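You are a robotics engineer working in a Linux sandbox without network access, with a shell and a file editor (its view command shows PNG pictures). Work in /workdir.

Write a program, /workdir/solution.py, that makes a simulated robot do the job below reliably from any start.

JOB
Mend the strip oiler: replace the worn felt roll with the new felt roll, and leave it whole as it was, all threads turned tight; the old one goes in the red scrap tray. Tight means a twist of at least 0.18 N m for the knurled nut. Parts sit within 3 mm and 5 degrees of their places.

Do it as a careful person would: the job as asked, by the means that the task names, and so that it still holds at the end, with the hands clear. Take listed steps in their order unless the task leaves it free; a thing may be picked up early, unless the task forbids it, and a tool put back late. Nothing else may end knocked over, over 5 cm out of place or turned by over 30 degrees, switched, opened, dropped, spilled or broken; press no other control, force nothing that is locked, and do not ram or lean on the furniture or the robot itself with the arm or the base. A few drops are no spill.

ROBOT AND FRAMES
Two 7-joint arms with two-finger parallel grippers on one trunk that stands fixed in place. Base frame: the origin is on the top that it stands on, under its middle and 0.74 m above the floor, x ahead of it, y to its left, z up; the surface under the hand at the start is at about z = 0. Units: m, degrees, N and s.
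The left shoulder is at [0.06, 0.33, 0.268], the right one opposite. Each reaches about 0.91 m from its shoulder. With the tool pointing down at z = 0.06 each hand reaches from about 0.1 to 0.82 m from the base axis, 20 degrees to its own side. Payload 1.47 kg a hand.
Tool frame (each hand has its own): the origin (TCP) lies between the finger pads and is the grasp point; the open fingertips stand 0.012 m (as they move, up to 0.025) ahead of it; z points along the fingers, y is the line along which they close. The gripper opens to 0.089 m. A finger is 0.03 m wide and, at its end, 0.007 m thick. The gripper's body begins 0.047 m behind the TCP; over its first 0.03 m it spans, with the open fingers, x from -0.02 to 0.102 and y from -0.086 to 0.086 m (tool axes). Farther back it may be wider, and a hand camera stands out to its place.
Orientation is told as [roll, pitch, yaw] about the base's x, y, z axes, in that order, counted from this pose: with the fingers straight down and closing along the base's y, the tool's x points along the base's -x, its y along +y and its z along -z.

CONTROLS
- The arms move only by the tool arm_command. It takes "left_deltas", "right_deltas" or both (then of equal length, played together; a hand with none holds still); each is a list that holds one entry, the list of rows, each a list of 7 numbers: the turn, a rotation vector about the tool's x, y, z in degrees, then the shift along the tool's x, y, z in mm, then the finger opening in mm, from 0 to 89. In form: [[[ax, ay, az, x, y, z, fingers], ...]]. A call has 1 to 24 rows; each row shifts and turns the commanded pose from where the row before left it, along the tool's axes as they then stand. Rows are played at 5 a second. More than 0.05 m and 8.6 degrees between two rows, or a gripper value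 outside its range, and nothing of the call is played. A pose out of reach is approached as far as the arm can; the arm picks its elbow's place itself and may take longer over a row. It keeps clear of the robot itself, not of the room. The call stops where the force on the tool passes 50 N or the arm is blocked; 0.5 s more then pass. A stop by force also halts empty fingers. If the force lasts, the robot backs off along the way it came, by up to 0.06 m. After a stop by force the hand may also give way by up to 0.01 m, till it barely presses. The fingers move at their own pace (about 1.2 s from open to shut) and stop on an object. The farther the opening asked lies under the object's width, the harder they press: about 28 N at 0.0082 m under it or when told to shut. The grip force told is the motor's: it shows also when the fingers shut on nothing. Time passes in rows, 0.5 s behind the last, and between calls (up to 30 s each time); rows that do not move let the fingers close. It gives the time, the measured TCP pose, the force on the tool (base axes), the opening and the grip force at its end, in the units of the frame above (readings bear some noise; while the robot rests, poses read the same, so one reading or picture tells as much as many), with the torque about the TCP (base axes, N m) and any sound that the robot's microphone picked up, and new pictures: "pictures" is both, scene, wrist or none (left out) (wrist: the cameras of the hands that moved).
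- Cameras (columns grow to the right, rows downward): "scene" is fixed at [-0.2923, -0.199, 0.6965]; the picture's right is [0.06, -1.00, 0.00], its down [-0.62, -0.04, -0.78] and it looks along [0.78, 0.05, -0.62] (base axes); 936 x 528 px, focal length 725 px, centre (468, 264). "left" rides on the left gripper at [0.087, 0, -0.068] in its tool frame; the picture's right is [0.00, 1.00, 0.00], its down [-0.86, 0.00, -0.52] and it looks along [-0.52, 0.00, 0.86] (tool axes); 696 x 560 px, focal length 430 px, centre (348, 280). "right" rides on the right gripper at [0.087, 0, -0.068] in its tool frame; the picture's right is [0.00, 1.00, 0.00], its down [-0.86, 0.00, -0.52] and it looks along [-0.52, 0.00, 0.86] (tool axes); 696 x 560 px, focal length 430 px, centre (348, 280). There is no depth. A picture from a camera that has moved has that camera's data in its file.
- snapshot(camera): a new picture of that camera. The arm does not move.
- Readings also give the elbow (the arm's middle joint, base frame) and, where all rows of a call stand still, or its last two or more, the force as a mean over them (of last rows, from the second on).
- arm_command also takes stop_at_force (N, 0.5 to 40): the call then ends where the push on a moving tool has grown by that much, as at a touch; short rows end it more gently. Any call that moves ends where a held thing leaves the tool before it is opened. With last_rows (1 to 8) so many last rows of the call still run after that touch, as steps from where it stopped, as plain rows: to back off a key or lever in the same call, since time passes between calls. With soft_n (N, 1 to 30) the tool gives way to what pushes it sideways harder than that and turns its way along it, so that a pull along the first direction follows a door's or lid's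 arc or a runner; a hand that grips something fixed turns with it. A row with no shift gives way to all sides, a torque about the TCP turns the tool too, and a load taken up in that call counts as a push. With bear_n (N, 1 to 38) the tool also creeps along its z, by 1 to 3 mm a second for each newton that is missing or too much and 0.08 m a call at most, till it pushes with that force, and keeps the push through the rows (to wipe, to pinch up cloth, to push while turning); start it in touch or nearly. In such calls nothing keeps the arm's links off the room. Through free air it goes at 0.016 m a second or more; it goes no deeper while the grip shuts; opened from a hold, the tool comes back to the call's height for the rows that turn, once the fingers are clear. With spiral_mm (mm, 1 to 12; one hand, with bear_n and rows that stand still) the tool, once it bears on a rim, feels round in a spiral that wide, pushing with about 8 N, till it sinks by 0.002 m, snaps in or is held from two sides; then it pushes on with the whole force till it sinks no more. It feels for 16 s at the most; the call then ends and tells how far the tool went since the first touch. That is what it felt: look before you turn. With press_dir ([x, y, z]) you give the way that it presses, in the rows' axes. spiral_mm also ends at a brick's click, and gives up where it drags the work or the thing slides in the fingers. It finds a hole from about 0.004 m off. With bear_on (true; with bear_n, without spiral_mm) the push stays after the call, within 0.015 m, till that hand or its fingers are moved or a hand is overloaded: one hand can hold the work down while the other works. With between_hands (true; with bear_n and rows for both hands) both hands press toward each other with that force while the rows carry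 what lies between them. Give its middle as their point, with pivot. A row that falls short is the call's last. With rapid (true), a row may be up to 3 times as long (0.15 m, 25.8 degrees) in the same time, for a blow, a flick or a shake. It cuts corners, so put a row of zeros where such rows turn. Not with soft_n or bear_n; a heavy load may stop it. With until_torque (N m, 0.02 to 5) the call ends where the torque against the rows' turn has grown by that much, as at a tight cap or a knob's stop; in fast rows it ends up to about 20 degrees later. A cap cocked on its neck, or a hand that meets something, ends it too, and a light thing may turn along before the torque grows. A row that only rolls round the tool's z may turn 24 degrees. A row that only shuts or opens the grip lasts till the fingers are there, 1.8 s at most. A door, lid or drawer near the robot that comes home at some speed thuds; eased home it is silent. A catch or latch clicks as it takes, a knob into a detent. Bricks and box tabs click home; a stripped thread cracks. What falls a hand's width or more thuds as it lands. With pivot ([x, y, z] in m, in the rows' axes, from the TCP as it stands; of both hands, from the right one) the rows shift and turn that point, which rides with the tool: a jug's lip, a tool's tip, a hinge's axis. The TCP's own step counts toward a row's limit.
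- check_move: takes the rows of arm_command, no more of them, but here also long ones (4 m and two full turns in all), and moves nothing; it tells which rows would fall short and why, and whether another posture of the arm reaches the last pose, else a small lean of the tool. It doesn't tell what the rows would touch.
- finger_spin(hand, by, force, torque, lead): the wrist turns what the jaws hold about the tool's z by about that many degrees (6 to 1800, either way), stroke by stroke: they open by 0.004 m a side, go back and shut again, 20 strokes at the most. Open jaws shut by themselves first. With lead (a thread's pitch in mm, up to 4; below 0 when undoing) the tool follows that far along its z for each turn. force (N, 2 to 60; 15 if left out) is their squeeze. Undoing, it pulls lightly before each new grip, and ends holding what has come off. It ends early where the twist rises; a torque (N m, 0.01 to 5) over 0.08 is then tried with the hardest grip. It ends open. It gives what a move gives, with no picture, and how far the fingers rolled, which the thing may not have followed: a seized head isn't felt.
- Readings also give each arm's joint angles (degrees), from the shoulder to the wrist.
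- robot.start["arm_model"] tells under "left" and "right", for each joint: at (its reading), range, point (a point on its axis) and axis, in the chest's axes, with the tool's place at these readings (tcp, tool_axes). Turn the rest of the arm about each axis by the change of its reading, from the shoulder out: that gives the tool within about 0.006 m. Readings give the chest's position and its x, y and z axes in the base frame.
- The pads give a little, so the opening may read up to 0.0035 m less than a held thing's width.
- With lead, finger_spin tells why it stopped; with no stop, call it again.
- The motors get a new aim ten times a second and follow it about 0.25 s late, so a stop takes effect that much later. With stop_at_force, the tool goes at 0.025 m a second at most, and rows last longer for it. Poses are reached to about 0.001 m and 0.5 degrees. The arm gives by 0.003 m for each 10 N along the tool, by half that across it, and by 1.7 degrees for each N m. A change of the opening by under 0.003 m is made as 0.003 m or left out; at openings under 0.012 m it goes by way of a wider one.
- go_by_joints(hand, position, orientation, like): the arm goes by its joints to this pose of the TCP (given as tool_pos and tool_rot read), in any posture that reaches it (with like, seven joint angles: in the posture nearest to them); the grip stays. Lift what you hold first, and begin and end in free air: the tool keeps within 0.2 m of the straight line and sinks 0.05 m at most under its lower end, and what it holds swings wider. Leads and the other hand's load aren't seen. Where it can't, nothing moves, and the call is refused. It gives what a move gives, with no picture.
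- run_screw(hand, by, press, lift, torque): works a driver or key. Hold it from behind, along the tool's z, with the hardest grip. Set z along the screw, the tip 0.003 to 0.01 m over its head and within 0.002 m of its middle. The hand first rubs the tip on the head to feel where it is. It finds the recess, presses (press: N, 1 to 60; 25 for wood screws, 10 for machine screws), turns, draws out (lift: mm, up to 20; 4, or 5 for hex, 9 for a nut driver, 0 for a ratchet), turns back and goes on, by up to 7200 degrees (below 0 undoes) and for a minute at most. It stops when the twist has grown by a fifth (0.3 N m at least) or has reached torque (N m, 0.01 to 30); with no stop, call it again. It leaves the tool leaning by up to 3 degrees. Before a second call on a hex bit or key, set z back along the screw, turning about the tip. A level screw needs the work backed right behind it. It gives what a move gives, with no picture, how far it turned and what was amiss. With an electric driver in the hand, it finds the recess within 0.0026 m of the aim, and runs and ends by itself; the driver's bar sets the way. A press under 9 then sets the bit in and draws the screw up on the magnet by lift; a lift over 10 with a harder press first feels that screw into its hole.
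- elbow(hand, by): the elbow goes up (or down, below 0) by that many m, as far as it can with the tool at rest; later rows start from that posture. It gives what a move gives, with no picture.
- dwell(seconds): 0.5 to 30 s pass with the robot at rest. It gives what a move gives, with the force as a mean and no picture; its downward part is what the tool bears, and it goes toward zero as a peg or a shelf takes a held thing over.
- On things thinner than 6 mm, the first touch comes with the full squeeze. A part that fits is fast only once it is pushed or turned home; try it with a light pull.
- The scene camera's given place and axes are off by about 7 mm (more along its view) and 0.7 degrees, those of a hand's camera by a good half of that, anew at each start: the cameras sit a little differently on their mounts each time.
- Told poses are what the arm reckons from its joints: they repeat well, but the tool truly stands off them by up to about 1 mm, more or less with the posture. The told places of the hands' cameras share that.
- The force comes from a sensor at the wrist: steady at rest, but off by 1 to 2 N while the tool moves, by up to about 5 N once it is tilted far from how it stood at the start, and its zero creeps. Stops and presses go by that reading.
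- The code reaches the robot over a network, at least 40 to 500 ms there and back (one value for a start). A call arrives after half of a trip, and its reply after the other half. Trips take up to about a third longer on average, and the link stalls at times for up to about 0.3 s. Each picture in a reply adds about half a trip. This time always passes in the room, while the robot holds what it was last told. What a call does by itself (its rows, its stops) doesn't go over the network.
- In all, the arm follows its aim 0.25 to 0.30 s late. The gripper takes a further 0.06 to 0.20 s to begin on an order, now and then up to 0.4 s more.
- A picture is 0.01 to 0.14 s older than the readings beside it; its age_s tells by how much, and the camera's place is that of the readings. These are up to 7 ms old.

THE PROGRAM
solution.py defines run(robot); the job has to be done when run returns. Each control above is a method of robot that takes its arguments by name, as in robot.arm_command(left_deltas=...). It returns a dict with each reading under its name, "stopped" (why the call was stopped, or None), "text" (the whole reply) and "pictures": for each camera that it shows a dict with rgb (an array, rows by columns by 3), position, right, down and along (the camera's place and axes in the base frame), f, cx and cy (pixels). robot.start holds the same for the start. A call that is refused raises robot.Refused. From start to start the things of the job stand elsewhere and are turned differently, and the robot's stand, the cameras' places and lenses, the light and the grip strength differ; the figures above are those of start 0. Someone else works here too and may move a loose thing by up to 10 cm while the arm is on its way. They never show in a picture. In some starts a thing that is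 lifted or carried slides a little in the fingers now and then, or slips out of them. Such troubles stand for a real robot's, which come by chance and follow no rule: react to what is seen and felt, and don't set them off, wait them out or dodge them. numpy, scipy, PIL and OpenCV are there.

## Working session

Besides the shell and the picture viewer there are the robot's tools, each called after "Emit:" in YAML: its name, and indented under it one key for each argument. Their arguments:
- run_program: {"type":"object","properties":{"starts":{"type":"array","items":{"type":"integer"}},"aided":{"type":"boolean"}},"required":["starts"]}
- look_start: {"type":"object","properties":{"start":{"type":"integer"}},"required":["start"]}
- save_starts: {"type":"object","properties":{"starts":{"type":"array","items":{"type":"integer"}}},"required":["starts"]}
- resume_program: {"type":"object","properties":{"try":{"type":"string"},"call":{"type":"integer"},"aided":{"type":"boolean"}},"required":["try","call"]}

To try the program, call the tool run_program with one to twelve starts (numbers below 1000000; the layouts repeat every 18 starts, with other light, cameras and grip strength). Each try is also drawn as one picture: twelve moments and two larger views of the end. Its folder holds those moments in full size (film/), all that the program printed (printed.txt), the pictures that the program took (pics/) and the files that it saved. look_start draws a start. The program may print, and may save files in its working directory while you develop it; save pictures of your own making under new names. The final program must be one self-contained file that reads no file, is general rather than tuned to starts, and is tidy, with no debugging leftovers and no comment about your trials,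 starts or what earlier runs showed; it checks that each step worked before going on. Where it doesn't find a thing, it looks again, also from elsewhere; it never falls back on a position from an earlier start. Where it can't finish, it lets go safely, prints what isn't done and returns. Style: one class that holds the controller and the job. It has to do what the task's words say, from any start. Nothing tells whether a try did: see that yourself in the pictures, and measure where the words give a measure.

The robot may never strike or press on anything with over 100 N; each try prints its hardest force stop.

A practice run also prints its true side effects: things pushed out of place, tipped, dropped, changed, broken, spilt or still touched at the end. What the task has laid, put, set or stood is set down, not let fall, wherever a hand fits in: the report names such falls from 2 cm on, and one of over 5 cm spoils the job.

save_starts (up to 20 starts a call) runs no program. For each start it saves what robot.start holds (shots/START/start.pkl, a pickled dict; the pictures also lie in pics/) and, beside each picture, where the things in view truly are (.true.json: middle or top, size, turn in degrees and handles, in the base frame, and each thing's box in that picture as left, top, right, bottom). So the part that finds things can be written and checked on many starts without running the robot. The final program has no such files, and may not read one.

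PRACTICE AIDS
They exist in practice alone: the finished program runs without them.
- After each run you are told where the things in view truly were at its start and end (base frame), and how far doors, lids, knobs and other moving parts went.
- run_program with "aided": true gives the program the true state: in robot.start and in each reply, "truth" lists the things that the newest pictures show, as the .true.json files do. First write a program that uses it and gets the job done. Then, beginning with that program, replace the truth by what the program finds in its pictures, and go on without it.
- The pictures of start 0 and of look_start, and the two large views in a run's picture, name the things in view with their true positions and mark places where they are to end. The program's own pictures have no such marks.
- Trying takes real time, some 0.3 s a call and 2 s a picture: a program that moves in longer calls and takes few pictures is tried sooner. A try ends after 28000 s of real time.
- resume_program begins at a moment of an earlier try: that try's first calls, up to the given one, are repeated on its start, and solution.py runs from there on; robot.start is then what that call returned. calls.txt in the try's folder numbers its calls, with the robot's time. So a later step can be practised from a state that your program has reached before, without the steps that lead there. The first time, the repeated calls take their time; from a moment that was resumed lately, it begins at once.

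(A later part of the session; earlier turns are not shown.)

```bash
cd /workdir/dev; cat src/p1_geometry.py src/p2_vision.py
```

```text
"""Mend the strip oiler: change its felt roll and close it up again.

Every thing of the job is modelled as a few blocks and rods. The same models serve to find the
things in the hand cameras' pictures and to keep the hands clear of them.
"""
from collections import namedtuple
from functools import lru_cache
from itertools import product

import cv2
import numpy as np
from scipy.optimize import least_squares
from scipy.spatial.transform import Rotation

MM = 1e-3
UP = np.array([0.0, 0.0, 1.0])


# ---------------------------------------------------------------------------------------------
# Poses (4 x 4 matrices; metres and degrees)
# ---------------------------------------------------------------------------------------------

def frame(at=(0, 0, 0), yaw=0.0, pitch=0.0, roll=0.0):
    pose = np.eye(4)
    pose[:3, :3] = Rotation.from_euler("xyz", [roll, pitch, yaw], degrees=True).as_matrix()
    pose[:3, 3] = at
    return pose


def nudge(shift, rotvec):
    pose = np.eye(4)
    pose[:3, :3] = cv2.Rodrigues(np.array(rotvec, float))[0]
    pose[:3, 3] = shift
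    return pose


def turned(pose, axis, degrees):
    """The pose turned about an axis (in base axes) through its own origin."""
    result = pose.copy()
    result[:3, :3] = cv2.Rodrigues(np.radians(degrees) * unit(np.array(axis, float)))[0] @ pose[:3, :3]
    return result


def inverse(pose):
    back = np.eye(4)
    back[:3, :3] = pose[:3, :3].T
    back[:3, 3] = -pose[:3, :3].T @ pose[:3, 3]
    return back


def apply(pose, points):
    return np.asarray(points) @ pose[:3, :3].T + pose[:3, 3]


def shifted(pose, by):
    moved = pose.copy()
    moved[:3, 3] += by
    return moved


def unit(vectors):
    return vectors / np.maximum(np.linalg.norm(vectors, axis=-1, keepdims=True), 1e-12)


def angle(a, b):
    return float(np.degrees(np.arccos(np.clip(np.dot(unit(a), unit(b)), -1, 1))))


def distance(a, b):
    return float(np.linalg.norm(a[:3, 3] - b[:3, 3]))


def turn_between(a, b):
    return float(np.degrees(Rotation.from_matrix(a[:3, :3].T @ b[:3, :3]).magnitude()))


def yaw_of(pose):
    return float(np.degrees(np.arctan2(pose[1, 0], pose[0, 0])))


DOWN = np.diag([-1.0, 1.0, -1.0, 1.0])


def hanging(at, yaw):
    """Tool pose with the fingers straight down and the camera looking toward yaw."""
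    return frame(at, yaw) @ DOWN


# ---------------------------------------------------------------------------------------------
# Shapes (given in mm)
# ---------------------------------------------------------------------------------------------

Solid = namedtuple("Solid", "paint round pose half")


def block(paint, x, y, z):
    low, high = np.sort(np.array([x, y, z], float), axis=1).T * MM
    return Solid(paint, False, frame((low + high) / 2), (high - low) / 2)


def rod(paint, radius, span, at=(0, 0), lying=False):
    """A cylinder along z through (x, y) = at, or lying along x through (y, z) = at."""
    middle = sum(span) / 2
    centre = (middle, *at) if lying else (*at, middle)
    half = np.array([radius, radius, abs(span[1] - span[0]) / 2]) * MM
    return Solid(paint, True, frame(np.array(centre) * MM, pitch=90 if lying else 0), half)


def placed(shape, pose):
    return [solid._replace(pose=pose @ solid.pose) for solid in shape]


def roll_shape(felt):
    return [rod(felt, 18, (-27, 27), lying=True), rod(felt, 15.7, (-30, 30), lying=True),
            *[rod("warm", 11.8, (30 * a, 31.8 * a), lying=True) for a in (-1, 1)],
            rod("steel", 4.8, (-42, 42), lying=True)]


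# The oiler's own axes: x along the bridge toward the stud, z up from the bench.
OILER = [block("green", (-90, 90), (-50, 50), (0, 12)),
         block("white", (-40, 40), (-46, -30), (12, 12.4)),
         rod("trim", 18, (-29.5, 29.5), (0, 33), lying=True),
         rod("steel", 4, (90, 108), (-50, 0)),
         rod("steel", 4, (90, 114), (50, 0)),
         *[rod("steel", 6, (12, 18), (78 * a, 38 * b)) for a in (-1, 1) for b in (-1, 1)],
         *[block("green", (33 * a, 60 * a), (-22, 22), (12, 64)) for a in (-1, 1)],
         *[block("green", (43.5 * a, 60 * a), (-22, 22), (64, 90)) for a in (-1, 1)],
         *[block("green", (33 * a, 43.5 * a), (5.3 * b, 22 * b), (64, 90))
           for a in (-1, 1) for b in (-1, 1)]]
BRIDGE = [block("warm", (-62, 62), (-20, 20), (-5, 5)), rod("warm", 14, (5, 43))]
NUT = [rod("warm", 12.8, (-3, 8)), rod("trim", 9, (-8, -3))]
TRAY = [block("red", (-75, 75), (-55, 55), (0, 4)),
        *[block("red", (70 * a, 75 * a), (-55, 55), (0, 30)) for a in (-1, 1)],
        *[block("red", (-75, 75), (50 * a, 55 * a), (0, 30)) for a in (-1, 1)]]
REST = [block("brown", (-55, 55), (-30, 30), (0, 6)),
        *[block("brown", (32 * a, 44 * a), (-16, 16), (6, 34)) for a in (-1, 1)]]
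LEAFLET = [*placed([block("paper", (-210, 210), (0, 3), (0, 305))], frame((0, -0.0965, 0), roll=-30)),
           block("paper", (-210, 210), (-94, 96), (0, 3)),
           *placed([block("trim", (-125, 125), (3, 90), (60, 200))], frame((0, -0.0965, 0), roll=-30))]
TRUNK = [rod("robot", 58, (0, 120)), rod("robot", 28, (120, 900), (-20, 0)),
         block("robot", (-120, 50), (-35, 35), (50, 120)),
         *[rod("robot", 65, (0, 330), (60, 330 * a)) for a in (-1, 1)]]

SEATS = {"bridge": frame((0, 0, 0.095)), "nut": frame((0.05, 0, 0.108)),
         "new roll": frame((0, 0, 0.069)), "worn roll": frame((0, 0, 0.069))}
SHAPES = {"oiler": OILER, "bridge": BRIDGE, "nut": NUT, "tray": TRAY, "rest": REST,
          "leaflet": LEAFLET, "new roll": roll_shape("white"), "worn roll": roll_shape("dark"),
          "whole oiler": OILER + placed(BRIDGE, SEATS["bridge"]) + placed(NUT, SEATS["nut"])}


def top_of(solid):
    return solid.pose[2, 3] + np.abs(solid.pose[2, :3]) @ solid.half


def gap_to(solids, points):
    """Signed distance from each point to the nearest of the solids."""
    gap = np.full(points.shape[:-1], np.inf)
    for solid in solids:
        local = np.abs(apply(inverse(solid.pose), points))
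        if solid.round:
            local = np.stack([np.hypot(local[..., 0], local[..., 1]), local[..., 2]], -1)
        beyond = local - (solid.half[1:] if solid.round else solid.half)
        gap = np.minimum(gap, np.linalg.norm(np.maximum(beyond, 0), axis=-1)
                         + np.minimum(beyond.max(-1), 0))
    return gap


def ray_entry(solid, eye, points):
    """How far along each ray from eye (0) to a point (1) it enters the solid; inf for a miss."""
    back = inverse(solid.pose)
    start = apply(back, eye)
    way = apply(back, points) - start
    way = np.where(np.abs(way) < 1e-12, 1e-12, way)
    a, b = (-solid.half - start) / way, (solid.half - start) / way
    near, far = np.minimum(a, b).max(1), np.maximum(a, b).min(1)
    if solid.round:
        square = (way[:, :2] ** 2).sum(1)
        middle = -(way[:, :2] @ start[:2]) / square
        spread = middle ** 2 - (start[:2] @ start[:2] - solid.half[0] ** 2) / square
        near = np.where(spread > 0, np.maximum(near, middle - np.sqrt(np.abs(spread))), np.inf)
        far = np.minimum(far, middle + np.sqrt(np.abs(spread)))
    return np.where((near < far) & (far > 0), near, np.inf)


def in_sight(solids, eye, points, slack=0.0):
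    """Which points none of the solids hides from eye; slack is a share of the ray's length."""
    seen = np.ones(len(points), bool)
    for solid in solids:
        seen &= ray_entry(solid, eye, points) > 1 - slack
    return seen


def outline(solid, eye, spacing):
    """Points on the solid's outline as seen from eye, and the outline's direction at each."""
    x, y, z = local = apply(inverse(solid.pose), eye)
    half = solid.half
    points, ways = [np.zeros((0, 3))], [np.zeros((0, 3))]

    def add_line(through, axis):
        count = int(2 * half[axis] / spacing)
        way = np.eye(3)[axis]
        places = (np.arange(count) - (count - 1) / 2) * spacing
        points.append(through + places[:, None] * way)
        ways.append(np.tile(way, (count, 1)))

    if solid.round:
        radius = half[0]
        bearings = np.linspace(0, 2 * np.pi, max(12, int(2 * np.pi * radius / spacing)), endpoint=False)
        ring = np.stack([np.cos(bearings), np.sin(bearings), 0 * bearings], 1)
        for end in (-1, 1):
            rim = ring[(ring @ local > radius) != (end * z > half[2])]
            points.append(rim * radius + end * half[2] * UP)
            ways.append(np.cross(UP, rim))
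        if np.hypot(x, y) > radius:
            for side in (-1, 1):
                bearing = np.arctan2(y, x) + side * np.arccos(radius / np.hypot(x, y))
                add_line(radius * np.array([np.cos(bearing), np.sin(bearing), 0]), 2)
    else:
        for axis, sign_a, sign_b in product(range(3), (-1, 1), (-1, 1)):
            a, b = (axis + 1) % 3, (axis + 2) % 3
            if (sign_a * local[a] > half[a]) != (sign_b * local[b] > half[b]):
                corner = np.zeros(3)
                corner[[a, b]] = sign_a * half[a], sign_b * half[b]
                add_line(corner, axis)
    return apply(solid.pose, np.vstack(points)), np.vstack(ways) @ solid.pose[:3, :3].T


def skin(solids, spacing):
    """Points spread over the solids' surfaces, with their outward normals."""
    points, normals = [], []
    for solid in solids:
        ticks = [np.linspace(-1, 1, max(2, int(np.ceil(2 * half / spacing)) + 1)) for half in solid.half]
        cube = np.array(list(product(*ticks)))
        cube = cube[np.abs(cube).max(1) > 0.999]
        normal = np.where(np.abs(cube) > 0.999, cube, 0)
        if solid.round:
            cube[:, :2] = unit(cube[:, :2]) * np.abs(cube[:, :2]).max(1, keepdims=True)
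            normal[:, :2] = cube[:, :2] * np.any(normal[:, :2], axis=1, keepdims=True)
        points.append(apply(solid.pose, cube * solid.half))
        normals.append(unit(normal) @ solid.pose[:3, :3].T)
    return np.vstack(points), np.vstack(normals)


# ---------------------------------------------------------------------------------------------
# The robot's own shape and reach
# ---------------------------------------------------------------------------------------------

SHOULDERS = {"left": np.array([0.06, 0.33, 0.268]), "right": np.array([0.06, -0.33, 0.268])}
UPPER_ARM, FOREARM, WRIST_BACK, WRIST_ASIDE = 0.298, 0.351, 0.247, 0.076
CAMERA_AT, CAMERA_ALONG = np.array([0.087, 0, -0.068]), np.array([-0.5175, 0, 0.8557])


def fingertip(opening):
    """How far the fingertips stand ahead of the TCP at this opening (both in mm)."""
    return float(np.sqrt(55 ** 2 - (opening / 2 - 9) ** 2)) - 30


def hand_shape(opening):
    """The fingers, gripper body and camera in the tool's frame at this opening (mm)."""
    tip, pad = fingertip(opening), opening / 2
    shape = [block("robot", (-22, 22), (-52, 52), (-47, -80)),
             block("robot", (-32, 32), (-50, 50), (-80, -150)),
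             block("robot", (-56, -30), (-20, 20), (-80, -126)),
             block("robot", (30, 116), (-17, 17), (-72, -104)),
             block("robot", (76, 104), (-17, 17), (-54, -72)),
             rod("robot", 42, (-150, -290))]
    knuckle = 72 + (opening - 46) / 3
    for side in (-1, 1):
        def span(inner, outer):
            return side * inner, side * outer
        shape += [block("robot", (-16, 16), span(pad, pad + 7.5), (tip, tip - 40)),
                  block("robot", (-8, 8), span(pad, pad + 15), (tip - 11, tip - 40)),
                  block("robot", (-16, 16), span(pad + 1, pad + 21), (tip - 40, tip - 62)),
                  block("robot", (-8, 8), span(pad + 1, pad + 37), (tip - 54, tip - 70)),
                  block("robot", (-8, 8), span(50, knuckle), (tip - 66, tip - 90))]
    return shape


def arm_posture(hand, tool):
    """Wrist and elbow places with the elbow up, and the wrist's distance from the shoulder."""
    shoulder, along = SHOULDERS[hand], tool[:3, 2]
    wrist = tool[:3, 3] - WRIST_BACK * along
    outward = (wrist - shoulder) * [1, 1, 0]
    wrist = wrist - WRIST_ASIDE * unit(outward - (outward @ along) * along)
    span = float(np.linalg.norm(wrist - shoulder))
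    toward = (wrist - shoulder) / span
    ahead = (span ** 2 + UPPER_ARM ** 2 - FOREARM ** 2) / (2 * span)
    rise = np.sqrt(max(UPPER_ARM ** 2 - ahead ** 2, 0))
    aloft = unit(np.cross(toward, np.cross(UP, outward)))
    return wrist, shoulder + ahead * toward + rise * aloft, span


def bearing_of(hand, point):
    x, y, _ = point - SHOULDERS[hand]
    return float(np.degrees(np.arctan2(y, x)))


def heading_and_lean(tool):
    """Split a tool's orientation into its yaw and its lean (a rotation vector after the yaw)."""
    x, y, z, w = Rotation.from_matrix((tool @ DOWN)[:3, :3]).as_quat()
    yaw = float(np.degrees(2 * np.arctan2(z, w)))
    return yaw, Rotation.from_matrix((frame(yaw=-yaw) @ tool @ DOWN)[:3, :3]).as_rotvec()


def wrist_turn(hand, tool):
    """The tool's yaw counted from the arm's bearing; the last joint ends near 0 and 360."""
    return (heading_and_lean(tool)[0] - bearing_of(hand, tool[:3, 3])) % 360


def reach_ease(hand, tool):
    """1 where the arm reaches this pose with room to spare, 0 at its limits, below 0 beyond."""
    span = arm_posture(hand, tool)[2]
    return min(1.0, (span - 0.15) / 0.06, (0.625 - span) / 0.10)


def ease_of(hand, tool):
    """Like reach_ease, with the last joint's range counted too."""
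    turn = wrist_turn(hand, tool)
    return min(reach_ease(hand, tool), (min(turn, 360 - turn) - 12) / 40)


# ---------------------------------------------------------------------------------------------
# Pictures
# ---------------------------------------------------------------------------------------------

# told: the camera's pose as the robot gives it; pose: the same, corrected for its mount.
View = namedtuple("View", "hand told pose focal centre colour paints robot")
Fit = namedtuple("Fit", "pose support count")
NO_FIT = Fit(None, 0.0, 0)
OUTLINED = ("warm", "red", "brown", "white", "paper", "green", "dark")

# How far a fit may shift (m) and turn (degrees) a thing along and about x, y and z.
STANDING = (0.02, 0.02, 0, 0, 0, 15)
FREE = (0.02, 0.02, 0.02, 15, 15, 15)
SHIFTING = (0.02, 0.02, 0, 0, 0, 0)
FIXED = (0, 0, 0, 0, 0, 0)


def ramp(values, zero, one):
    return np.clip((values - zero) / (one - zero), 0, 1)


def bench_colour(rgb):
    """The commonest grey-green of the picture, which serves as its white balance."""
    pixels = cv2.resize(rgb, None, fx=1 / 8, fy=1 / 8, interpolation=cv2.INTER_AREA).reshape(-1, 3) + 1.0
    pixels = pixels[(pixels[:, 1] > 30) & (pixels[:, 1] < 185)]
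    red, green, blue = np.log(pixels).T
    tint, warmth = green - (red + blue) / 2, red - blue
    counts, tints, warmths = np.histogram2d(tint, warmth, (30, 40), ((0.01, 0.31), (-0.3, 0.5)))
    counts = cv2.GaussianBlur(counts, (0, 0), 1.2)
    # Paper under a green cast is told from the bench by the still greener bench beside it.
    merit = counts[:16] - 3 * counts[9:25]
    i, j = np.unravel_index(merit.argmax(), merit.shape)
    near = (np.abs(tint - tints[i] - 0.005) < 0.025) & (np.abs(warmth - warmths[j] - 0.01) < 0.06)
    return np.median(pixels[near], axis=0) if near.sum() > 20 else np.array([86.0, 90.0, 79.0])


def paints_of(colour):
    """For each kind of surface, how much each pixel looks like it (0 to 1)."""
    red, light, blue = np.moveaxis(np.log(cv2.GaussianBlur(colour, (0, 0), 0.9) + 0.03), -1, 0)
    red, blue = red - light, blue - light
    plain = ramp(red, 0.04, 0.08) * ramp(red, 0.30, 0.22) * ramp(blue, -0.20, -0.11)
    white = np.maximum(plain * ramp(light, -0.35, -0.05), ramp(light, 0.5, 0.65) * ramp(blue, -0.2, -0.11))
    return {"warm": ramp(blue, -0.32, -0.50) * ramp(red, 0.0, 0.08) * ramp(red + blue, 0.45, 0.2),
            "red": ramp(red, 0.50, 0.72) * ramp(red + blue, 0.25, 0.5),
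            "brown": ramp(red, 0.18, 0.26) * ramp(red, 0.55, 0.45) * ramp(blue, -0.1, -0.18)
            * ramp(blue, -0.58, -0.44),
            "white": white,
            "paper": cv2.morphologyEx(cv2.blur(white, (5, 5)), cv2.MORPH_CLOSE, np.ones((61, 61), np.uint8)),
            "dark": plain * ramp(light, 0.0, -0.25),
            "green": ramp(red, -0.08, -0.17),
            "bench": ramp(np.hypot(red, blue), 0.10, 0.06) * ramp(light, -1.1, -0.8) * ramp(light, 0.65, 0.5)}


def make_view(hand, picture, mount, robot):
    told = np.eye(4)
    axes = np.column_stack([picture[axis] for axis in ("right", "down", "along")])
    told[:3, :3] = Rotation.from_matrix(axes).as_matrix()
    told[:3, 3] = picture["position"]
    colour = (picture["rgb"] / bench_colour(picture["rgb"])).astype(np.float32)
    return View(hand, told, told @ mount, picture["f"], np.array([picture["cx"], picture["cy"]]) - 0.5,
                colour, paints_of(colour), robot)


def project(view, points):
    local = apply(inverse(view.pose), points)
    return view.centre + view.focal * local[..., :2] / np.maximum(local[..., 2:], 1e-3)


def pixel_rays(view, pixels):
    """A point on each pixel's line of sight, at unit depth."""
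    return apply(view.pose, np.column_stack([(pixels - view.centre) / view.focal, np.ones(len(pixels))]))


def sample(image, pixels):
    pixels = np.clip(pixels, -100, 3000).astype(np.float32)
    return cv2.remap(image, pixels[..., 0], pixels[..., 1], cv2.INTER_LINEAR)


def uncovered(view, solids):
    """The part of the picture (1) that neither the robot nor the solids cover."""
    mask = np.ones(view.colour.shape[:2], np.uint8)
    for solid in [*view.robot, *solids]:
        points = skin([solid], max(solid.half.max() / 3, 0.01))[0]
        points = points[apply(inverse(view.pose), points)[:, 2] > 0.02]
        if len(points) > 2:
            cv2.fillConvexPoly(mask, cv2.convexHull(project(view, points).round().astype(np.int32)), 0)
    return cv2.erode(mask, np.ones((5, 5), np.uint8)).astype(np.float32)


def grid(area, cell):
    xs, ys = (np.arange(low, high, cell) for low, high in area)
    return np.stack([*np.meshgrid(xs, ys), np.zeros((len(ys), len(xs)))], -1)


def paint_at(views, masks, paint, points):
    """What each view shows of a paint at the points; nan where it doesn't show them."""
    layers = []
    for view, mask in zip(views, masks):
        pixels = project(view, points)
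        layers.append(np.where(sample(mask, pixels) > 0.9, sample(view.paints[paint], pixels), np.nan))
    return np.ma.masked_invalid(layers)


def likely_poses(shape, lie, level, views, masks, area, cell, count):
    """Poses, best first, at which the shape's level cuts (paint, height) agree with the views.

    The shape keeps its lie at the given level, and is shifted over the area and turned about the vertical.
    """
    rest, cuts = shifted(lie.pose, level * UP), [(paint, height + level) for paint, height in lie.cuts]
    solids = placed(shape, rest)
    cells = grid(area, cell)
    size = max(np.linalg.norm(solid.pose[:2, 3]) + np.linalg.norm(solid.half) for solid in solids)
    rim = max(2 * cell, 0.15 * size)
    radius = int((size + 2 * rim) / cell) + 1
    patch = grid([(-radius * cell, (radius + 0.5) * cell)] * 2, cell)
    maps, kernels = [], []
    for paint, height in cuts:
        shown = paint_at(views, masks, paint, cells + height * UP)
        agreed = (shown.mean(0) + shown.min(0)) / 2 * (1 - 0.6 / np.maximum(shown.count(0), 1))
        maps.append(agreed.filled(0).astype(np.float32))
        gap = gap_to([solid for solid in solids if solid.paint == paint], patch + height * UP)
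        inside = (gap < cell / 2).astype(np.uint8)
        away = cv2.distanceTransform(1 - inside, cv2.DIST_L2, 3) * cell
        around = (away > rim) & (away < 2 * rim)
        kernels.append((inside / max(inside.sum(), 1) - 0.7 * around / max(around.sum(), 1)).astype(np.float32))
    yaws = np.arange(0, 360, 10)
    scores = np.ones((len(yaws), *cells.shape[:2]), np.float32)
    for score, yaw in zip(scores, yaws):
        turn = cv2.getRotationMatrix2D((radius, radius), -float(yaw), 1)
        for shown, kernel in zip(maps, kernels):
            match = cv2.filter2D(shown, -1, cv2.warpAffine(kernel, turn, kernel.shape),
                                 borderType=cv2.BORDER_CONSTANT)
            score *= np.maximum(match, 0.01) ** (1 / len(cuts))
    found = []
    for _ in range(count):
        k, i, j = np.unravel_index(scores.argmax(), scores.shape)
        if scores[k, i, j] < 0.08:
            break
        found.append((float(scores[k, i, j]), frame(cells[i, j], yaws[k]) @ rest))
        alike = np.abs((yaws - yaws[k] + 180) % 360 - 180) < 25
        near = np.linalg.norm(cells - cells[i, j], axis=-1) < 0.4 * size
        scores[alike[:, None, None] & near] = -1
    return found


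def outline_matches(view, shape, pose, others, reach):
    """Pair points of the thing's outline with the edges within reach pixels of them.

    Gives the points (in the thing's axes), the edges' pixels and normals, and how many points
    should be in sight.
    """
    eye, solids = view.pose[:3, 3], placed(shape, pose)
    spacing = max(5 * np.linalg.norm(pose[:3, 3] - eye) / view.focal, 0.0015)
    parts = [(index, *outline(solid, eye, spacing)) for index, solid in enumerate(solids)
             if solid.paint in OUTLINED]
    owner = np.concatenate([np.full(len(points), index) for index, points, _ in parts])
    points, ways = (np.vstack([part[k] for part in parts]) for k in (1, 2))
    outward = unit(np.cross(points - eye, ways))
    centres = np.array([solid.pose[:3, 3] for solid in solids])[owner]
    outward *= np.sign(((points - centres) * outward).sum(1))[:, None]
    pixels = project(view, points)
    normals = unit(project(view, points + MM * outward) - pixels)
    size = np.array(view.colour.shape[1::-1])
    keep = np.all((pixels > 8) & (pixels < size - 8), axis=1) & (apply(inverse(view.pose), points)[:, 2] > 0.03)
    owner, points, pixels, normals = owner[keep], points[keep], pixels[keep], normals[keep]
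    if len(points):
        # An edge shows only where the thing's paint lies inside it and something else behind it.
        scene = [*solids, *others, *view.robot]
        paints = np.array([solid.paint for solid in scene])
        depth = apply(inverse(view.pose), points)[:, 2]
        inner, outer = (np.array([ray_entry(solid, eye, rays) for solid in scene])
                        for rays in (pixel_rays(view, pixels + side * 3 * normals) for side in (-1, 1)))
        behind = np.isinf(outer.min(0)) | ((paints[outer.argmin(0)] != paints[owner])
                                           & (outer.min(0) > depth - 0.006))
        keep = (inner.argmin(0) == owner) & np.isfinite(inner.min(0)) & behind
        owner, points, pixels, normals = owner[keep], points[keep], pixels[keep], normals[keep]
    if not len(points):
        return points, pixels, normals, 0

    steps = np.arange(-reach - 4, reach + 4.01, 0.5)
    lines = pixels[:, None] + steps[:, None] * normals[:, None]
    likeness = np.zeros(lines.shape[:2], np.float32)
    for paint in set(paints[owner]):
        likeness[paints[owner] == paint] = sample(view.paints[paint], lines[paints[owner] == paint])
    likeness = cv2.blur(likeness, (3, 1))
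    drop = likeness[:, 3:-13] - likeness[:, 13:-3]
    aside = 0.8 * normals[:, None, ::-1] * [1, -1]
    colours = sum(sample(view.colour, lines + side * aside) for side in (-1, 0, 1))
    slope = np.linalg.norm(colours[:, 10:-6] - colours[:, 6:-10], axis=-1)
    slope /= slope.max(1, keepdims=True) + 1e-6
    best = (drop * (0.5 + 0.5 * slope) * (1 - 0.3 * (steps[8:-8] / reach) ** 2)).argmax(1)
    rows = np.arange(len(best))[:, None]
    window = colours[rows, best[:, None] + np.arange(3, 14)]
    change = window[:, -1] - window[:, 0]
    weight = np.maximum((np.diff(window, axis=1) * change[:, None]).sum(-1), 0) ** 2
    offset = steps[best + 8] + (weight * np.arange(-2.25, 2.3, 0.5)).sum(1) / (weight.sum(1) + 1e-9)
    found = drop[rows[:, 0], best] > 0.3
    return (apply(inverse(pose), points[found]), (pixels + offset[:, None] * normals)[found],
            normals[found], len(points))


def fit(shape, pose, views, others, freedom=STANDING, reaches=(14, 7, 3), axes=np.eye(3), with_mount=False):
    """Move the thing until its outline lies on the pictures' edges.

    The freedom counts along the given axes. With with_mount, the mount of the camera that took the views is fitted too and given as well.
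    """
    scale = np.array([*freedom[:3], *np.radians(freedom[3:]), *[0.005] * 3, *[0.01] * 3])
    loose = scale * np.repeat([1, with_mount], 6) > 0
    guess, first_mount = np.zeros(loose.sum()), inverse(views[0].told) @ views[0].pose

    def unpack(values):
        full = np.zeros(12)
        full[loose] = values * scale[loose]
        mount = first_mount @ nudge(full[6:9], full[9:])
        moved = [view._replace(pose=view.told @ mount) for view in views] if with_mount else views
        own = pose[:3, :3].T @ axes
        return pose @ nudge(own @ full[:3], own @ full[3:6]), moved, mount

    def misses(values):
        thing, moved, _ = unpack(values)
        return np.concatenate([((project(view, apply(thing, points)) - pixels) * normals).sum(1)
                               for view, (points, pixels, normals, _) in zip(moved, matches)])

    def costs(values, usual):
        miss = misses(values) / usual
        return np.concatenate([usual * np.sign(miss) * np.sqrt(np.log1p(miss ** 2)), values])

    for reach in reaches:
        thing, moved, _ = unpack(guess)
        matches = [outline_matches(view, shape, thing, others, reach) for view in moved]
        if sum(len(match[0]) for match in matches) < 8:
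            return (NO_FIT, first_mount) if with_mount else NO_FIT
        guess = least_squares(costs, guess, args=(reach / 5,), max_nfev=12).x
    thing, _, mount = unpack(guess)
    count = sum(match[3] for match in matches)
    result = Fit(thing, float((np.abs(misses(guess)) < reaches[-1] / 2).sum() / count), count)
    return (result, mount) if with_mount else result
```

```bash
cd /workdir/dev; cat src/p3_motion.py src/p3b_parts.py
```

```text
# ---------------------------------------------------------------------------------------------
# Paths
# ---------------------------------------------------------------------------------------------

ROW_TURN = 7.0


def part_way(start, goal, share):
    spin = Rotation.from_matrix(start[:3, :3].T @ goal[:3, :3]).as_rotvec()
    return shifted(start @ nudge((0, 0, 0), share * spin), share * (goal[:3, 3] - start[:3, 3]))


def line(start, goal, stride):
    """Poses from start (left out) straight to goal, turning the short way round."""
    count = int(max(1, np.ceil(distance(start, goal) / stride), np.ceil(turn_between(start, goal) / ROW_TURN)))
    return [part_way(start, goal, share) for share in np.arange(1, count + 1) / count]


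def sweep(hand, start, start_turn, goal, bow, stride):
    """Poses from start (left out) to goal that keep the last joint off its ends.

    With bow 0 the way is straight; with bow 1 it goes round the shoulder.
    """
    shoulder, ends = SHOULDERS[hand] * [1, 1, 0], []
    for pose, turn in ((start, start_turn), (goal, wrist_turn(hand, goal))):
        at, bearing = pose[:3, 3], bearing_of(hand, pose[:3, 3])
        ends.append(np.array([*at, np.hypot(*(at - shoulder)[:2]), bearing, bearing + turn,
                              *heading_and_lean(pose)[1]]))
    change = np.abs(ends[1] - ends[0])
    length = np.linalg.norm([change[2], change[3], max(ends[0][3], ends[1][3]) * np.radians(change[4])])
    count = int(max(1, np.ceil(length / stride),
                    np.ceil(np.hypot(change[5], np.degrees(np.linalg.norm(change[6:]))) / ROW_TURN)))
    poses = []
    for share in np.arange(1, count + 1) / count:
        x, y, z, radius, bearing, yaw, *lean = ends[0] + share * (ends[1] - ends[0])
        round_about = shoulder + apply(frame(yaw=bearing), [radius, 0, z])
        at = (1 - bow) * np.array([x, y, z]) + bow * round_about
        poses.append(frame(at, yaw) @ nudge((0, 0, 0), lean) @ DOWN)
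    return poses


def arm_points(hand, tool, elbow=None):
    """Points along the middle of the forearm and, with the elbow given, of the upper arm too."""
    wrist, raised_elbow, _ = arm_posture(hand, tool)
    if elbow is None:
        return np.linspace(wrist, raised_elbow, 7)
    return np.vstack([np.linspace(wrist, elbow, 5), np.linspace(elbow, SHOULDERS[hand], 4)[1:]])


@lru_cache(maxsize=None)
def hand_points(opening):
    """Points on the hand, and the room that each needs for the hand between them to stay clear."""
    points, room = [], []
    for solid in hand_shape(opening):
        spacing = float(np.clip(1.2 * solid.half.min(), 0.006, 0.022))
        points.append(skin([solid], spacing)[0])
        room.append(np.full(len(points[-1]), 0.5 * (spacing - 0.006)))
    return np.vstack(points), np.concatenate(room)


def least_gap(solids, points, room, enough):
    """The least gap (up to enough) between the solids and points that need the given room."""
    least = enough
    for solid in solids:
        reach = np.abs(solid.pose[:3, :3]) @ solid.half + enough + room.max()
        near = np.all(np.abs(points - solid.pose[:3, 3]) < reach, axis=1)
        if near.any():
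            least = min(least, float((gap_to([solid], points[near]) - room[near]).min()))
    return least


# ---------------------------------------------------------------------------------------------
# How things lie and how parts are gripped
# ---------------------------------------------------------------------------------------------

def on_bench(name, pose):
    """The pose raised or lowered until the thing touches the bench."""
    return shifted(pose, -skin(placed(SHAPES[name], pose), 0.004)[0][:, 2].min() * UP)


def tilt_of(name, pose):
    """How far a part is from lying as it does in the oiler."""
    return abs(90 - angle(pose[:3, 0], UP)) if name.endswith("roll") else angle(pose[:3, 2], UP)


# A way to lie on the bench: the pose, and the level cuts (paint, height) that show it.
Lie = namedtuple("Lie", "pose cuts")
LIES = {
    "leaflet": [Lie(frame(), [("paper", z) for z in (0.002, 0.03, 0.1, 0.2)])],
    "whole oiler": [Lie(frame(), [("warm", 0.098), ("warm", 0.125), ("green", 0.01)])],
    "tray": [Lie(frame(), [("red", 0.003), ("red", 0.02)])],
    "rest": [Lie(frame(), [("brown", 0.004)])],
    "new roll": [Lie(on_bench("new roll", frame()), [("white", 0.022)])],
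    "worn roll": [Lie(on_bench("worn roll", frame()), [("dark", 0.022)])],
    "bridge": [Lie(on_bench("bridge", frame()), [("warm", 0.008), ("warm", 0.03)]),
               Lie(on_bench("bridge", frame(roll=99)), [("warm", 0.015), ("warm", 0.025)])],
    "nut": [Lie(on_bench("nut", frame(roll=roll)), [("warm", z)])
            for roll, z in ((0, 0.012), (180, 0.007), (90, 0.013))],
}

# Each part is gripped across a cylinder. In mm: its width, the places along its axis, how far the
# fingertips reach past such a place, how far aside of it the fingers' middle lies, and the
# openings; the first of each is preferred.
Grip = namedtuple("Grip", "axis width places depths asides openings")
ROLL_GRIP = Grip(0, 36, (0, 8, -8, 14, -14), (10, 6), (0,), (52, 44))
GRIPS = {"nut": Grip(2, 26, (2,), (6, 3), (0, 9, -9), (38,)),
         "bridge": Grip(2, 28, (25, 32), (14, 7), (0,), (46, 38)),
         "new roll": ROLL_GRIP, "worn roll": ROLL_GRIP}
Grasp = namedtuple("Grasp", "cost tool opening")


def grasps(name, pose):
    """Ways to take the part as it lies, cheapest first."""
    grip = GRIPS[name]
    axis = pose[:3, grip.axis]
    if abs(axis[2]) > 0.7:
        upward, stiffness = axis * np.sign(axis[2]), 30
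        closings = [(0.3 * abs(np.sin(np.radians(spin))), turned(pose, axis, spin)[:3, 1])
                    for spin in range(0, 360, 15)]
    else:
        upward, stiffness = UP, 80
        closings = [(abs(lean) / 100, side * turned(frame(), axis, lean)[:3, :3] @ unit(np.cross(UP, axis)))
                    for side in (-1, 1) for lean in (0, 8, -8, 16, -16, 25, -25)]
    found = []
    for (cost, closing), pitch in product(closings, (0, 10, -10, 20, -20)):
        along = unit(np.cross(closing, np.cross(closing, upward)))
        tool = np.eye(4)
        tool[:3, :3] = np.column_stack([np.cross(closing, along), closing, along])
        tool = turned(tool, closing, pitch)
        for place, depth, aside, opening in product(grip.places, grip.depths, grip.asides, grip.openings):
            at = pose[:3, 3] + (place * axis + tool[:3, :3] @ [aside, 0, depth - fingertip(grip.width)]) * MM
            strain = (abs(pitch) / stiffness + abs(place - grip.places[0]) / 70 + (grip.depths[0] - depth) / 25
                      + abs(aside) / 25 + (grip.openings[0] - opening) / 60)
            found.append(Grasp(cost + strain, shifted(tool, at), opening))
    return sorted(found, key=lambda grasp: grasp.cost)


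def squared_up(name, in_tool):
    """A part's pose in the tool, with a round part spun about its axis to hang straight."""
    if name == "bridge":
        return in_tool
    axis = in_tool[:3, GRIPS[name].axis]
    if name == "nut":
        across = unit(np.cross(axis, np.cross(DOWN[:3, 1], axis)))
        axes = np.cross(across, axis), across, axis
    else:
        axis = -axis * np.sign(axis[0])
        across = unit(np.cross(DOWN[:3, 2], axis))
        axes = axis, across, np.cross(axis, across)
    squared = in_tool.copy()
    squared[:3, :3] = np.column_stack(axes)
    return squared


def setting_down(name, in_tool):
    """The pose in which a part held like this can be set on the bench, or None.

    It is upright or near enough to settle so; failing that, a part that is upside down gets on its side.
    """
    hand = apply(inverse(in_tool), hand_points(GRIPS[name].width)[0])
    for tilt in (0, 10, -10, 20, -20, 28, -28, 100, -100, 110, -110):
        pose = on_bench(name, turned(frame(), in_tool[1, :3], tilt))
        if apply(pose, hand)[:, 2].min() > 0.002:
            return pose
    return None


def same_way_round(name, pose, last):
    """The bridge looks the same from both ends: of its two poses, the one nearer to the last."""
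    return min([pose, pose @ frame(yaw=180)] if name == "bridge" else [pose],
               key=lambda variant: turn_between(variant, last))


def backed(tool, length):
    return tool @ frame((0, 0, -length))
```

```bash
cd /workdir/dev; cat src/p4_ctrl.py
```

```text
# ---------------------------------------------------------------------------------------------
# The controller and the job
# ---------------------------------------------------------------------------------------------

HANDS = ("right", "left")
OTHER = {"left": "right", "right": "left"}
OUTWARD = {"left": 1, "right": -1}
WIDE_OPEN = 89
HIGH = 0.41
HOVER = 0.045
LEEWAY = 0.002          # m by which the hand's model is larger than the hand
WORK_AREA = ((0.0, 0.85), (-0.65, 0.6))
STATIONS = ((0.27, 0.2, 0), (0.42, 0.22, -90), (0.5, 0.1, -175))
SPARE_STATIONS = ((0.3, 0.3, 60), (0.52, 0.28, -40), (0.33, 0.08, -130))
LEVELS = (0.004, 0.012, 0.1)    # heights of the tops on which a dropped part may land
TOUCH = 4.0             # N
PITCH = 1.25            # mm a turn, of the stud's thread
THREAD = 0.0077         # m, from the nut's first catch down to its seat
TIGHT = 0.18            # N m

Step = namedtuple("Step", "part purpose words")
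STEPS = (Step("nut", "bench", "take off the nut"),
         Step("bridge", "bench", "take off the bridge"),
         Step("worn roll", "tray", "put the worn roll in the scrap tray"),
         Step("new roll", "seat", "fit the new roll"),
         Step("bridge", "seat", "put the bridge back"),
         Step("nut", "seat", "screw the nut on tight"))


class OilerMender:
    """Sees, moves and does the job; steps that go wrong raise RuntimeError and are tried anew."""

    def __init__(self, robot):
        self.robot = robot
        self.now = dict(robot.start)
        self.opening = dict.fromkeys(HANDS, WIDE_OPEN)
        self.aim = {hand: self.tool(hand) for hand in HANDS}    # the commanded poses
        self.mount = dict.fromkeys(HANDS, np.eye(4))
        self.oiler_for = {}     # the oiler's pose as each calibrated hand reckons it
        self.where = {}         # poses of the things that are in no hand
        self.seated = set()     # parts that sit in the oiler
        self.hand = None        # the working hand
        self.held = None        # name of the part in that hand
        self.in_tool = None     # its pose in the tool's frame
        self.nut_tight = False  # whether the nut has been tightened anew
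        self.spoilt_spots = []  # solids where a part could not be set down on the bench
        self.blocked = []       # tool poses on the way to which the fingers met something
        self.wide_views = []

    # ---- readings and plain moves -----------------------------------------------------------

    def call(self, control, **arguments):
        try:
            reply = getattr(self.robot, control)(**arguments)
        except self.robot.Refused as refusal:
            raise RuntimeError(f"the robot refused a move ({refusal})") from refusal
        self.now.update(reply)
        return reply

    def tool(self, hand):
        roll, pitch, yaw = self.now[f"{hand}_tool_rot"]
        return frame(self.now[f"{hand}_tool_pos"], yaw, pitch, roll) @ DOWN

    def width(self, hand):
        return self.now[f"{hand}_grip_width"] / MM

    def turn_now(self, hand):
        """The wrist's turn, on the same side of the last joint's gap as the joint itself."""
        turn = wrist_turn(hand, self.tool(hand))
        by_joint = 180 + OUTWARD[hand] * self.now[f"{hand}_joint angles"][6]
        return turn + 360 * round((by_joint - turn) / 360)

    def rows(self, hand, poses):
        steps = [inverse(last) @ pose for last, pose in zip([self.aim[hand], *poses], poses)]
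        return [[*np.degrees(Rotation.from_matrix(step[:3, :3]).as_rotvec()).tolist(),
                 *(step[:3, 3] / MM).tolist(), float(self.opening[hand])] for step in steps]

    def play(self, hand, poses, **options):
        """Take the tool through the poses; gives why it was stopped, or None."""
        for first in range(0, len(poses), 24):
            some = poses[first:first + 24]
            reply = self.call("arm_command", **{f"{hand}_deltas": [self.rows(hand, some)]}, **options)
            # Rows count from the commanded pose, which the readings show only with some scatter.
            tool = self.tool(hand)
            astray = reply["stopped"] or distance(tool, some[-1]) > 0.002 or turn_between(tool, some[-1]) > 1.2
            self.aim[hand] = tool if astray else part_way(some[-1], tool, 0.35)
            self.check_hold()
            if reply["stopped"]:
                return reply["stopped"]
        return None

    def use(self, control, hand, **arguments):
        """Call a control that moves the arm in a way of its own."""
        reply = self.call(control, hand=hand, **arguments)
        self.aim[hand] = self.tool(hand)
        return reply

    def check_hold(self):
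        if self.held and self.width(self.hand) < GRIPS[self.held].width - 6:
            name, self.held = self.held, None
            self.where[name] = self.tool(self.hand) @ self.in_tool
            raise RuntimeError(f"the {name} slipped out of the fingers")

    def follow(self, hand, poses, **options):
        """Like play, but the last pose has to be reached."""
        stopped = self.play(hand, poses, **options)
        if distance(self.tool(hand), poses[-1]) > 0.006 or turn_between(self.tool(hand), poses[-1]) > 3:
            raise RuntimeError(f"the {hand} hand fell short ({stopped or 'out of reach'})")

    def slide(self, hand, goal, stride=0.03, **options):
        self.follow(hand, line(self.tool(hand), goal, stride), **options)

    def settle(self, goal):
        """Take out what is left of the working hand's way to goal."""
        for _ in range(3):
            tool = self.tool(self.hand)
            if distance(tool, goal) < 0.0007 and turn_between(tool, goal) < 0.5:
                break
            self.slide(self.hand, goal)

    def feel_toward(self, goal, stride=0.002):
        """Move gently toward goal; tells whether a touch ended the move."""
        return bool(self.play(self.hand, line(self.tool(self.hand), goal, stride), stop_at_force=TOUCH))

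    def fingers(self, hand, opening):
        self.opening[hand] = opening
        self.call("arm_command", **{f"{hand}_deltas": [[[0, 0, 0, 0, 0, 0, float(opening)]]]})

    # ---- keeping clear ----------------------------------------------------------------------

    def things(self, but=()):
        return self.spoilt_spots + [solid for name, pose in self.where.items() if name not in but
                                    for solid in placed(SHAPES[name], pose)]

    def load(self, hand):
        return placed(SHAPES[self.held], self.in_tool) if self.held and hand == self.hand else []

    def arm_solids(self, hand):
        tool, cube = self.tool(hand), block("robot", (-55, 55), (-55, 55), (-55, 55))
        links = arm_points(hand, tool, np.array(self.now[f"{hand}_elbow"]))
        return placed(hand_shape(self.width(hand)), tool) + [cube._replace(pose=frame(at)) for at in links]

    def clearance(self, hand, poses, opening, solids, load=(), enough=0.03):
        """The least gap to the solids that the hand, its forearm and a load in the tool keep."""
        points, room = hand_points(round(opening))
        if load:
            carried = skin(load, 0.008)[0]
            points, room = np.vstack([points, carried]), np.concatenate([room, np.zeros(len(carried))])
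        points = np.vstack([apply(pose, points) for pose in poses])
        room = np.tile(room, len(poses))
        forearm = np.vstack([arm_points(hand, pose) for pose in poses])
        return min(3 * float(points[:, 2].min()) - 0.004,
                   least_gap(solids + TRUNK, points, room, enough),
                   least_gap(solids + TRUNK[:3], forearm, np.full(len(forearm), 0.055), enough))

    def route(self, hand, goal, other_arm=True):
        """A clear way to goal with little climbing, as legs: up or down, across, and up or down."""
        start, solids = self.tool(hand), self.things() + (self.arm_solids(OTHER[hand]) if other_arm else [])

        def gap(poses):
            return self.clearance(hand, poses, self.width(hand), solids, self.load(hand))

        needs = (min(0.015, gap([start]) - 0.003), 0.015, min(0.015, gap([goal]) - 0.003))
        least_ease = min(0.0, reach_ease(hand, start) - 0.1, reach_ease(hand, goal) - 0.1)
        floor = max(start[2, 3], goal[2, 3], 0.1)
        heights = {floor, 0.13, 0.16, 0.19, 0.23, 0.28, 0.34, HIGH} if self.seated or self.oiler_for else {HIGH}
        for height in sorted(heights, key=lambda z: (z < floor, abs(z - floor))):
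            over_start, over_goal = (shifted(pose, (height - pose[2, 3]) * UP) for pose in (start, goal))
            for bow in (0, 1):
                legs = [line(start, over_start, 0.03) if abs(height - start[2, 3]) > 0.002 else [],
                        sweep(hand, over_start, self.turn_now(hand), over_goal, bow, 0.03),
                        line(over_goal, goal, 0.03) if abs(height - goal[2, 3]) > 0.002 else []]
                if all(reach_ease(hand, pose) > least_ease for leg in legs for pose in leg) and all(
                        gap(leg) >= need for leg, need in zip(legs, needs) if leg):
                    return [leg for leg in legs if leg]
        return None

    def in_reach(self, hand, poses):
        """Ask the robot whether the arm can follow these poses."""
        some = poses[::-max(1, int(np.ceil(len(poses) / 24)))][::-1]
        return "fall short" not in self.call("check_move", **{f"{hand}_deltas": [self.rows(hand, some)]})["text"]

    def travel(self, hand, goal, onward=()):
        """Go to goal if a clear way leads there and the arm can go on from it; tells whether it did."""
        def usable_route():
            legs = self.route(hand, goal)
            return legs if legs and self.in_reach(hand, [*sum(legs, []), *onward]) else None

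        legs = usable_route()
        if not legs and self.route(hand, goal, other_arm=False) and self.stand_aside(OTHER[hand], far=True):
            legs = usable_route()
        for leg in legs or ():
            self.follow(hand, leg)
            if self.now[f"{hand}_elbow"][2] < arm_posture(hand, self.tool(hand))[1][2] - 0.025:
                self.use("elbow", hand, by=0.3)
                self.check_hold()
        return bool(legs)

    def stand_aside(self, hand, far=False):
        """Raise an idle hand and draw it back to its own side; tells whether it moved."""
        bearing = OUTWARD[hand] * (75 if far else 25)
        at = SHOULDERS[hand] * [1, 1, 0] + apply(frame(yaw=bearing), [0.4 if far else 0.36, 0, HIGH])
        now = self.tool(hand)[:3, 3]
        if np.linalg.norm(now - at) < 0.02 or (now[2] > HIGH - 0.02 and OUTWARD[hand] * bearing_of(hand, now) > 70):
            return False
        legs = self.route(hand, hanging(at, bearing + float(np.clip(self.turn_now(hand), 60, 300))))
        for leg in legs or ():
            self.follow(hand, leg)
        return bool(legs)

    def work_with(self, hand):
        self.stand_aside(OTHER[hand])
        self.hand = hand
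        if hand not in self.oiler_for:
            self.calibrate()
        self.reckon_from(self.oiler_for[hand])

    def seat_of(self, name):
        return self.where["oiler"] @ SEATS[name]

    def at_seat(self, name):
        """Whether the part sits in its seat or rests right over it."""
        x, y, z = (inverse(self.seat_of(name)) @ self.where[name])[:3, 3]
        return np.hypot(x, y) < 0.006 and -0.003 < z < 0.026

    def reckon_from(self, oiler):
        self.where.update({name: oiler @ SEATS[name] for name in self.seated}, oiler=oiler)

    # ---- looking ----------------------------------------------------------------------------

    def look(self, hand):
        picture = self.call("snapshot", camera=hand)["pictures"][hand]
        self.check_hold()
        near = placed(self.load(hand) + hand_shape(self.width(hand))[6:], self.tool(hand))
        return make_view(hand, picture, self.mount[hand], near + self.arm_solids(OTHER[hand]) + TRUNK)

    def look_past_fingers(self, hand):
        if self.opening[hand] != WIDE_OPEN and not self.load(hand):
            self.fingers(hand, WIDE_OPEN)
        return self.look(hand)

    def look_around(self, target, turns, span, stagger=0.0):
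        """Views of target from about span away at about these turns of the working wrist."""
        hand, views, solids = self.hand, [], self.things()
        for turn in sorted(turns, reverse=self.turn_now(hand) > np.mean(turns)):
            stagger = -stagger
            for farther, aside in product((0, 0.04, 0.08, 0.13, 0.2), (0, 20, -20, 40, -40)):
                tool = hanging((0, 0, 0), bearing_of(hand, target) + turn + aside)
                tool[:3, 3] = target - apply(tool, CAMERA_AT + (span + farther) * CAMERA_ALONG + [0, stagger, 0])
                if (ease_of(hand, tool) > 0.15 and self.clearance(hand, [tool], WIDE_OPEN, solids) > 0.025
                        and self.travel(hand, tool)):
                    views.append(self.look_past_fingers(hand))
                    break
        return views

    def survey(self, stations):
        """Wide views of the bench from high up; stations are (x, y, yaw) as for the left hand."""
        views = []
        for hand in HANDS:
            self.stand_aside(OTHER[hand])
            for x, y, yaw in stations:
                if self.travel(hand, hanging((x, OUTWARD[hand] * y, HIGH), OUTWARD[hand] * yaw)):
                    views.append(self.look_past_fingers(hand))
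        return views

    def search(self, name, views, area=WORK_AREA, least=0.45, level=0.0):
        """The pose at which the thing, lying on something this high, fits the views best, or None."""
        shape, others = SHAPES[name], self.things(but=[name])
        covers = [solid for solid in others if top_of(solid) > level + MM or solid.paint == shape[0].paint]
        masks = [uncovered(view, covers) for view in views]
        cell = float(np.clip(max(solid.half.max() for solid in shape) / 15, 0.003, 0.01))
        best, best_merit = None, 0.0
        for lie in LIES[name] if views else ():
            for score, pose in likely_poses(shape, lie, level, views, masks, area, cell, 4):
                result = fit(shape, pose, views, others, reaches=(30, 14, 7))
                merit = score * result.support * result.count / (result.count + 60)
                if result.support > least and merit > best_merit:
                    best, best_merit = result.pose, merit
        return best

    def discover(self, name, least):
        """Find a thing in the wide views, taking more of them if need be."""
        pose = self.search(name, self.wide_views, least=least)
        if pose is None and len(self.wide_views) <= 2 * len(STATIONS):
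            self.wide_views += self.survey(SPARE_STATIONS)
            if self.hand:
                self.work_with(self.hand)
            pose = self.search(name, self.wide_views, least=least)
        return pose

    def calibrate(self):
        """Fit the working hand's camera mount and the oiler's exact pose to views from all sides."""
        hand, oiler, first = self.hand, self.where["oiler"], not self.oiler_for
        shape = OILER + [solid for name in self.seated - {"worn roll"} for solid in placed(SHAPES[name], SEATS[name])]
        others = self.things(but=["oiler", *self.seated])
        views = [view for view in self.wide_views if view.hand == hand and first]
        for turns in ((50, 135, 225, 310), (90, 180, 270)):
            views += self.look_around(apply(oiler, [0, 0, 0.08]), turns, 0.22, stagger=0.035)
            # The oiler is nearly the same from both ends, so the first hand tries both ways round.
            fits = [fit(shape, oiler @ frame(yaw=yaw), views, others, STANDING if first else SHIFTING,
                        (30, 16, 8, 4, 3), with_mount=True) for yaw in ((0, 180) if first else (0,)) if views]
            result, mount = max(fits, key=lambda pair: pair[0].support, default=(NO_FIT, None))
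            if result.support > 0.65 and result.count > 300:
                self.oiler_for[hand] = result.pose
                self.remount(hand, mount)
                return
        raise RuntimeError(f"the {hand} hand's camera cannot make out the oiler")

    def remount(self, hand, mount):
        self.mount[hand] = mount
        self.wide_views = [view._replace(pose=view.told @ mount) if view.hand == hand else view
                           for view in self.wide_views]

    def find_things(self, attempt):
        self.wide_views = self.survey(STATIONS + SPARE_STATIONS if attempt else STATIONS)
        self.where, self.seated, self.oiler_for = {}, set(), {}
        leaflet = self.discover("leaflet", 0.25)
        if leaflet is not None:
            self.where["leaflet"] = leaflet
        oiler = self.discover("whole oiler", 0.3)
        if oiler is None:
            raise RuntimeError("the oiler is not to be seen")
        self.seated = {"nut", "bridge", "worn roll"}
        self.reckon_from(oiler)
        self.work_with(self.hands_for(apply(oiler, [0, 0, 0.08]))[0])
        far_views = [view for view in self.wide_views if view.hand != self.hand]
        if far_views:
            self.remount(OTHER[self.hand], fit(SHAPES["whole oiler"], self.where["oiler"], far_views, [], FIXED,
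                                               (16, 8, 4, 3), with_mount=True)[1])
        if leaflet is not None:
            result = fit(LEAFLET, leaflet, self.wide_views, self.things(but=["leaflet"]), reaches=(14, 7, 5))
            self.where["leaflet"] = leaflet if result.pose is None else result.pose
        for name in ("tray", "rest", "new roll"):
            pose = self.discover(name, 0.45)
            if pose is not None:
                self.where[name] = pose
            elif name != "rest":
                raise RuntimeError(f"the {name} is not to be seen")
        return True

    @staticmethod
    def hands_for(point):
        """Both hands, the one that reaches the point better first."""
        return sorted(HANDS, key=lambda hand: np.linalg.norm(point - SHOULDERS[hand])
                      - min(0.6, ease_of(hand, hanging(point, bearing_of(hand, point) + 180))))

    def best_fit(self, name, guesses, views):
        """The pose near one of the guesses that the views bear out best, or None."""
        shape, others, best, best_merit = SHAPES[name], self.things(but=[name]), None, 0.0
        for guess, freedom in product([pose for pose in guesses if pose is not None], (STANDING, FREE)):
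            result = fit(shape, guess, views, others, freedom)
            if result.support > 0.6 and result.count > 40 and (
                    on_bench(name, result.pose)[2, 3] < result.pose[2, 3] + 0.002):
                merit = (result.support - 0.1 * (freedom is FREE)) * result.count / (result.count + 10)
                if merit > best_merit:
                    best, best_merit = result.pose, merit
        return best

    def recognise(self, name, views, area):
        """A loose thing's pose: as it was, on the bench, over its seat or on top of something; or None."""
        guesses = [self.where[name], self.search(name, views, area)]
        if name in SEATS:
            guesses += [shifted(self.seat_of(name), rise * UP) for rise in (0, 0.008, 0.016, 0.024)]
        pose = self.best_fit(name, guesses, views)
        if pose is None and name in SEATS:
            pose = self.best_fit(name, [self.search(name, views, area, level=level) for level in LEVELS], views)
        return pose

    def locate(self, name):
        """Look closely for a loose thing where it was last known to be, then everywhere."""
        last = self.where[name]
        for stations in (STATIONS, SPARE_STATIONS, None):
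            at = self.where[name][:3, 3] * [1, 1, 0] + 0.02 * UP
            on_oiler = gap_to(placed(OILER, self.where["oiler"]), at) < 0.02
            views = self.look_around(at + 0.05 * on_oiler * UP, (90, 180, 270), 0.26)
            pose = self.recognise(name, views, [(mid - 0.18, mid + 0.18) for mid in at[:2]]) if views else None
            if pose is not None:
                self.where[name] = same_way_round(name, pose, last)
                return
            if stations:
                views, hand = self.survey(stations), self.hand
                pose = self.recognise(name, views, WORK_AREA) if views else None
                if pose is not None:
                    self.where[name] = pose
                    hand = hand if self.held else self.hands_for(pose[:3, 3])[0]
                self.work_with(hand)
        raise RuntimeError(f"the {name} is not to be seen")

    def is_there(self, name, within):
        """Whether a new picture shows the thing where it is taken to be."""
        pose = self.where[name]
        result = fit(SHAPES[name], pose, [self.look(self.hand)], self.things(but=[name]), reaches=(14, 7, 5))
        return result.support > 0.4 and distance(result.pose, pose) < within
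```

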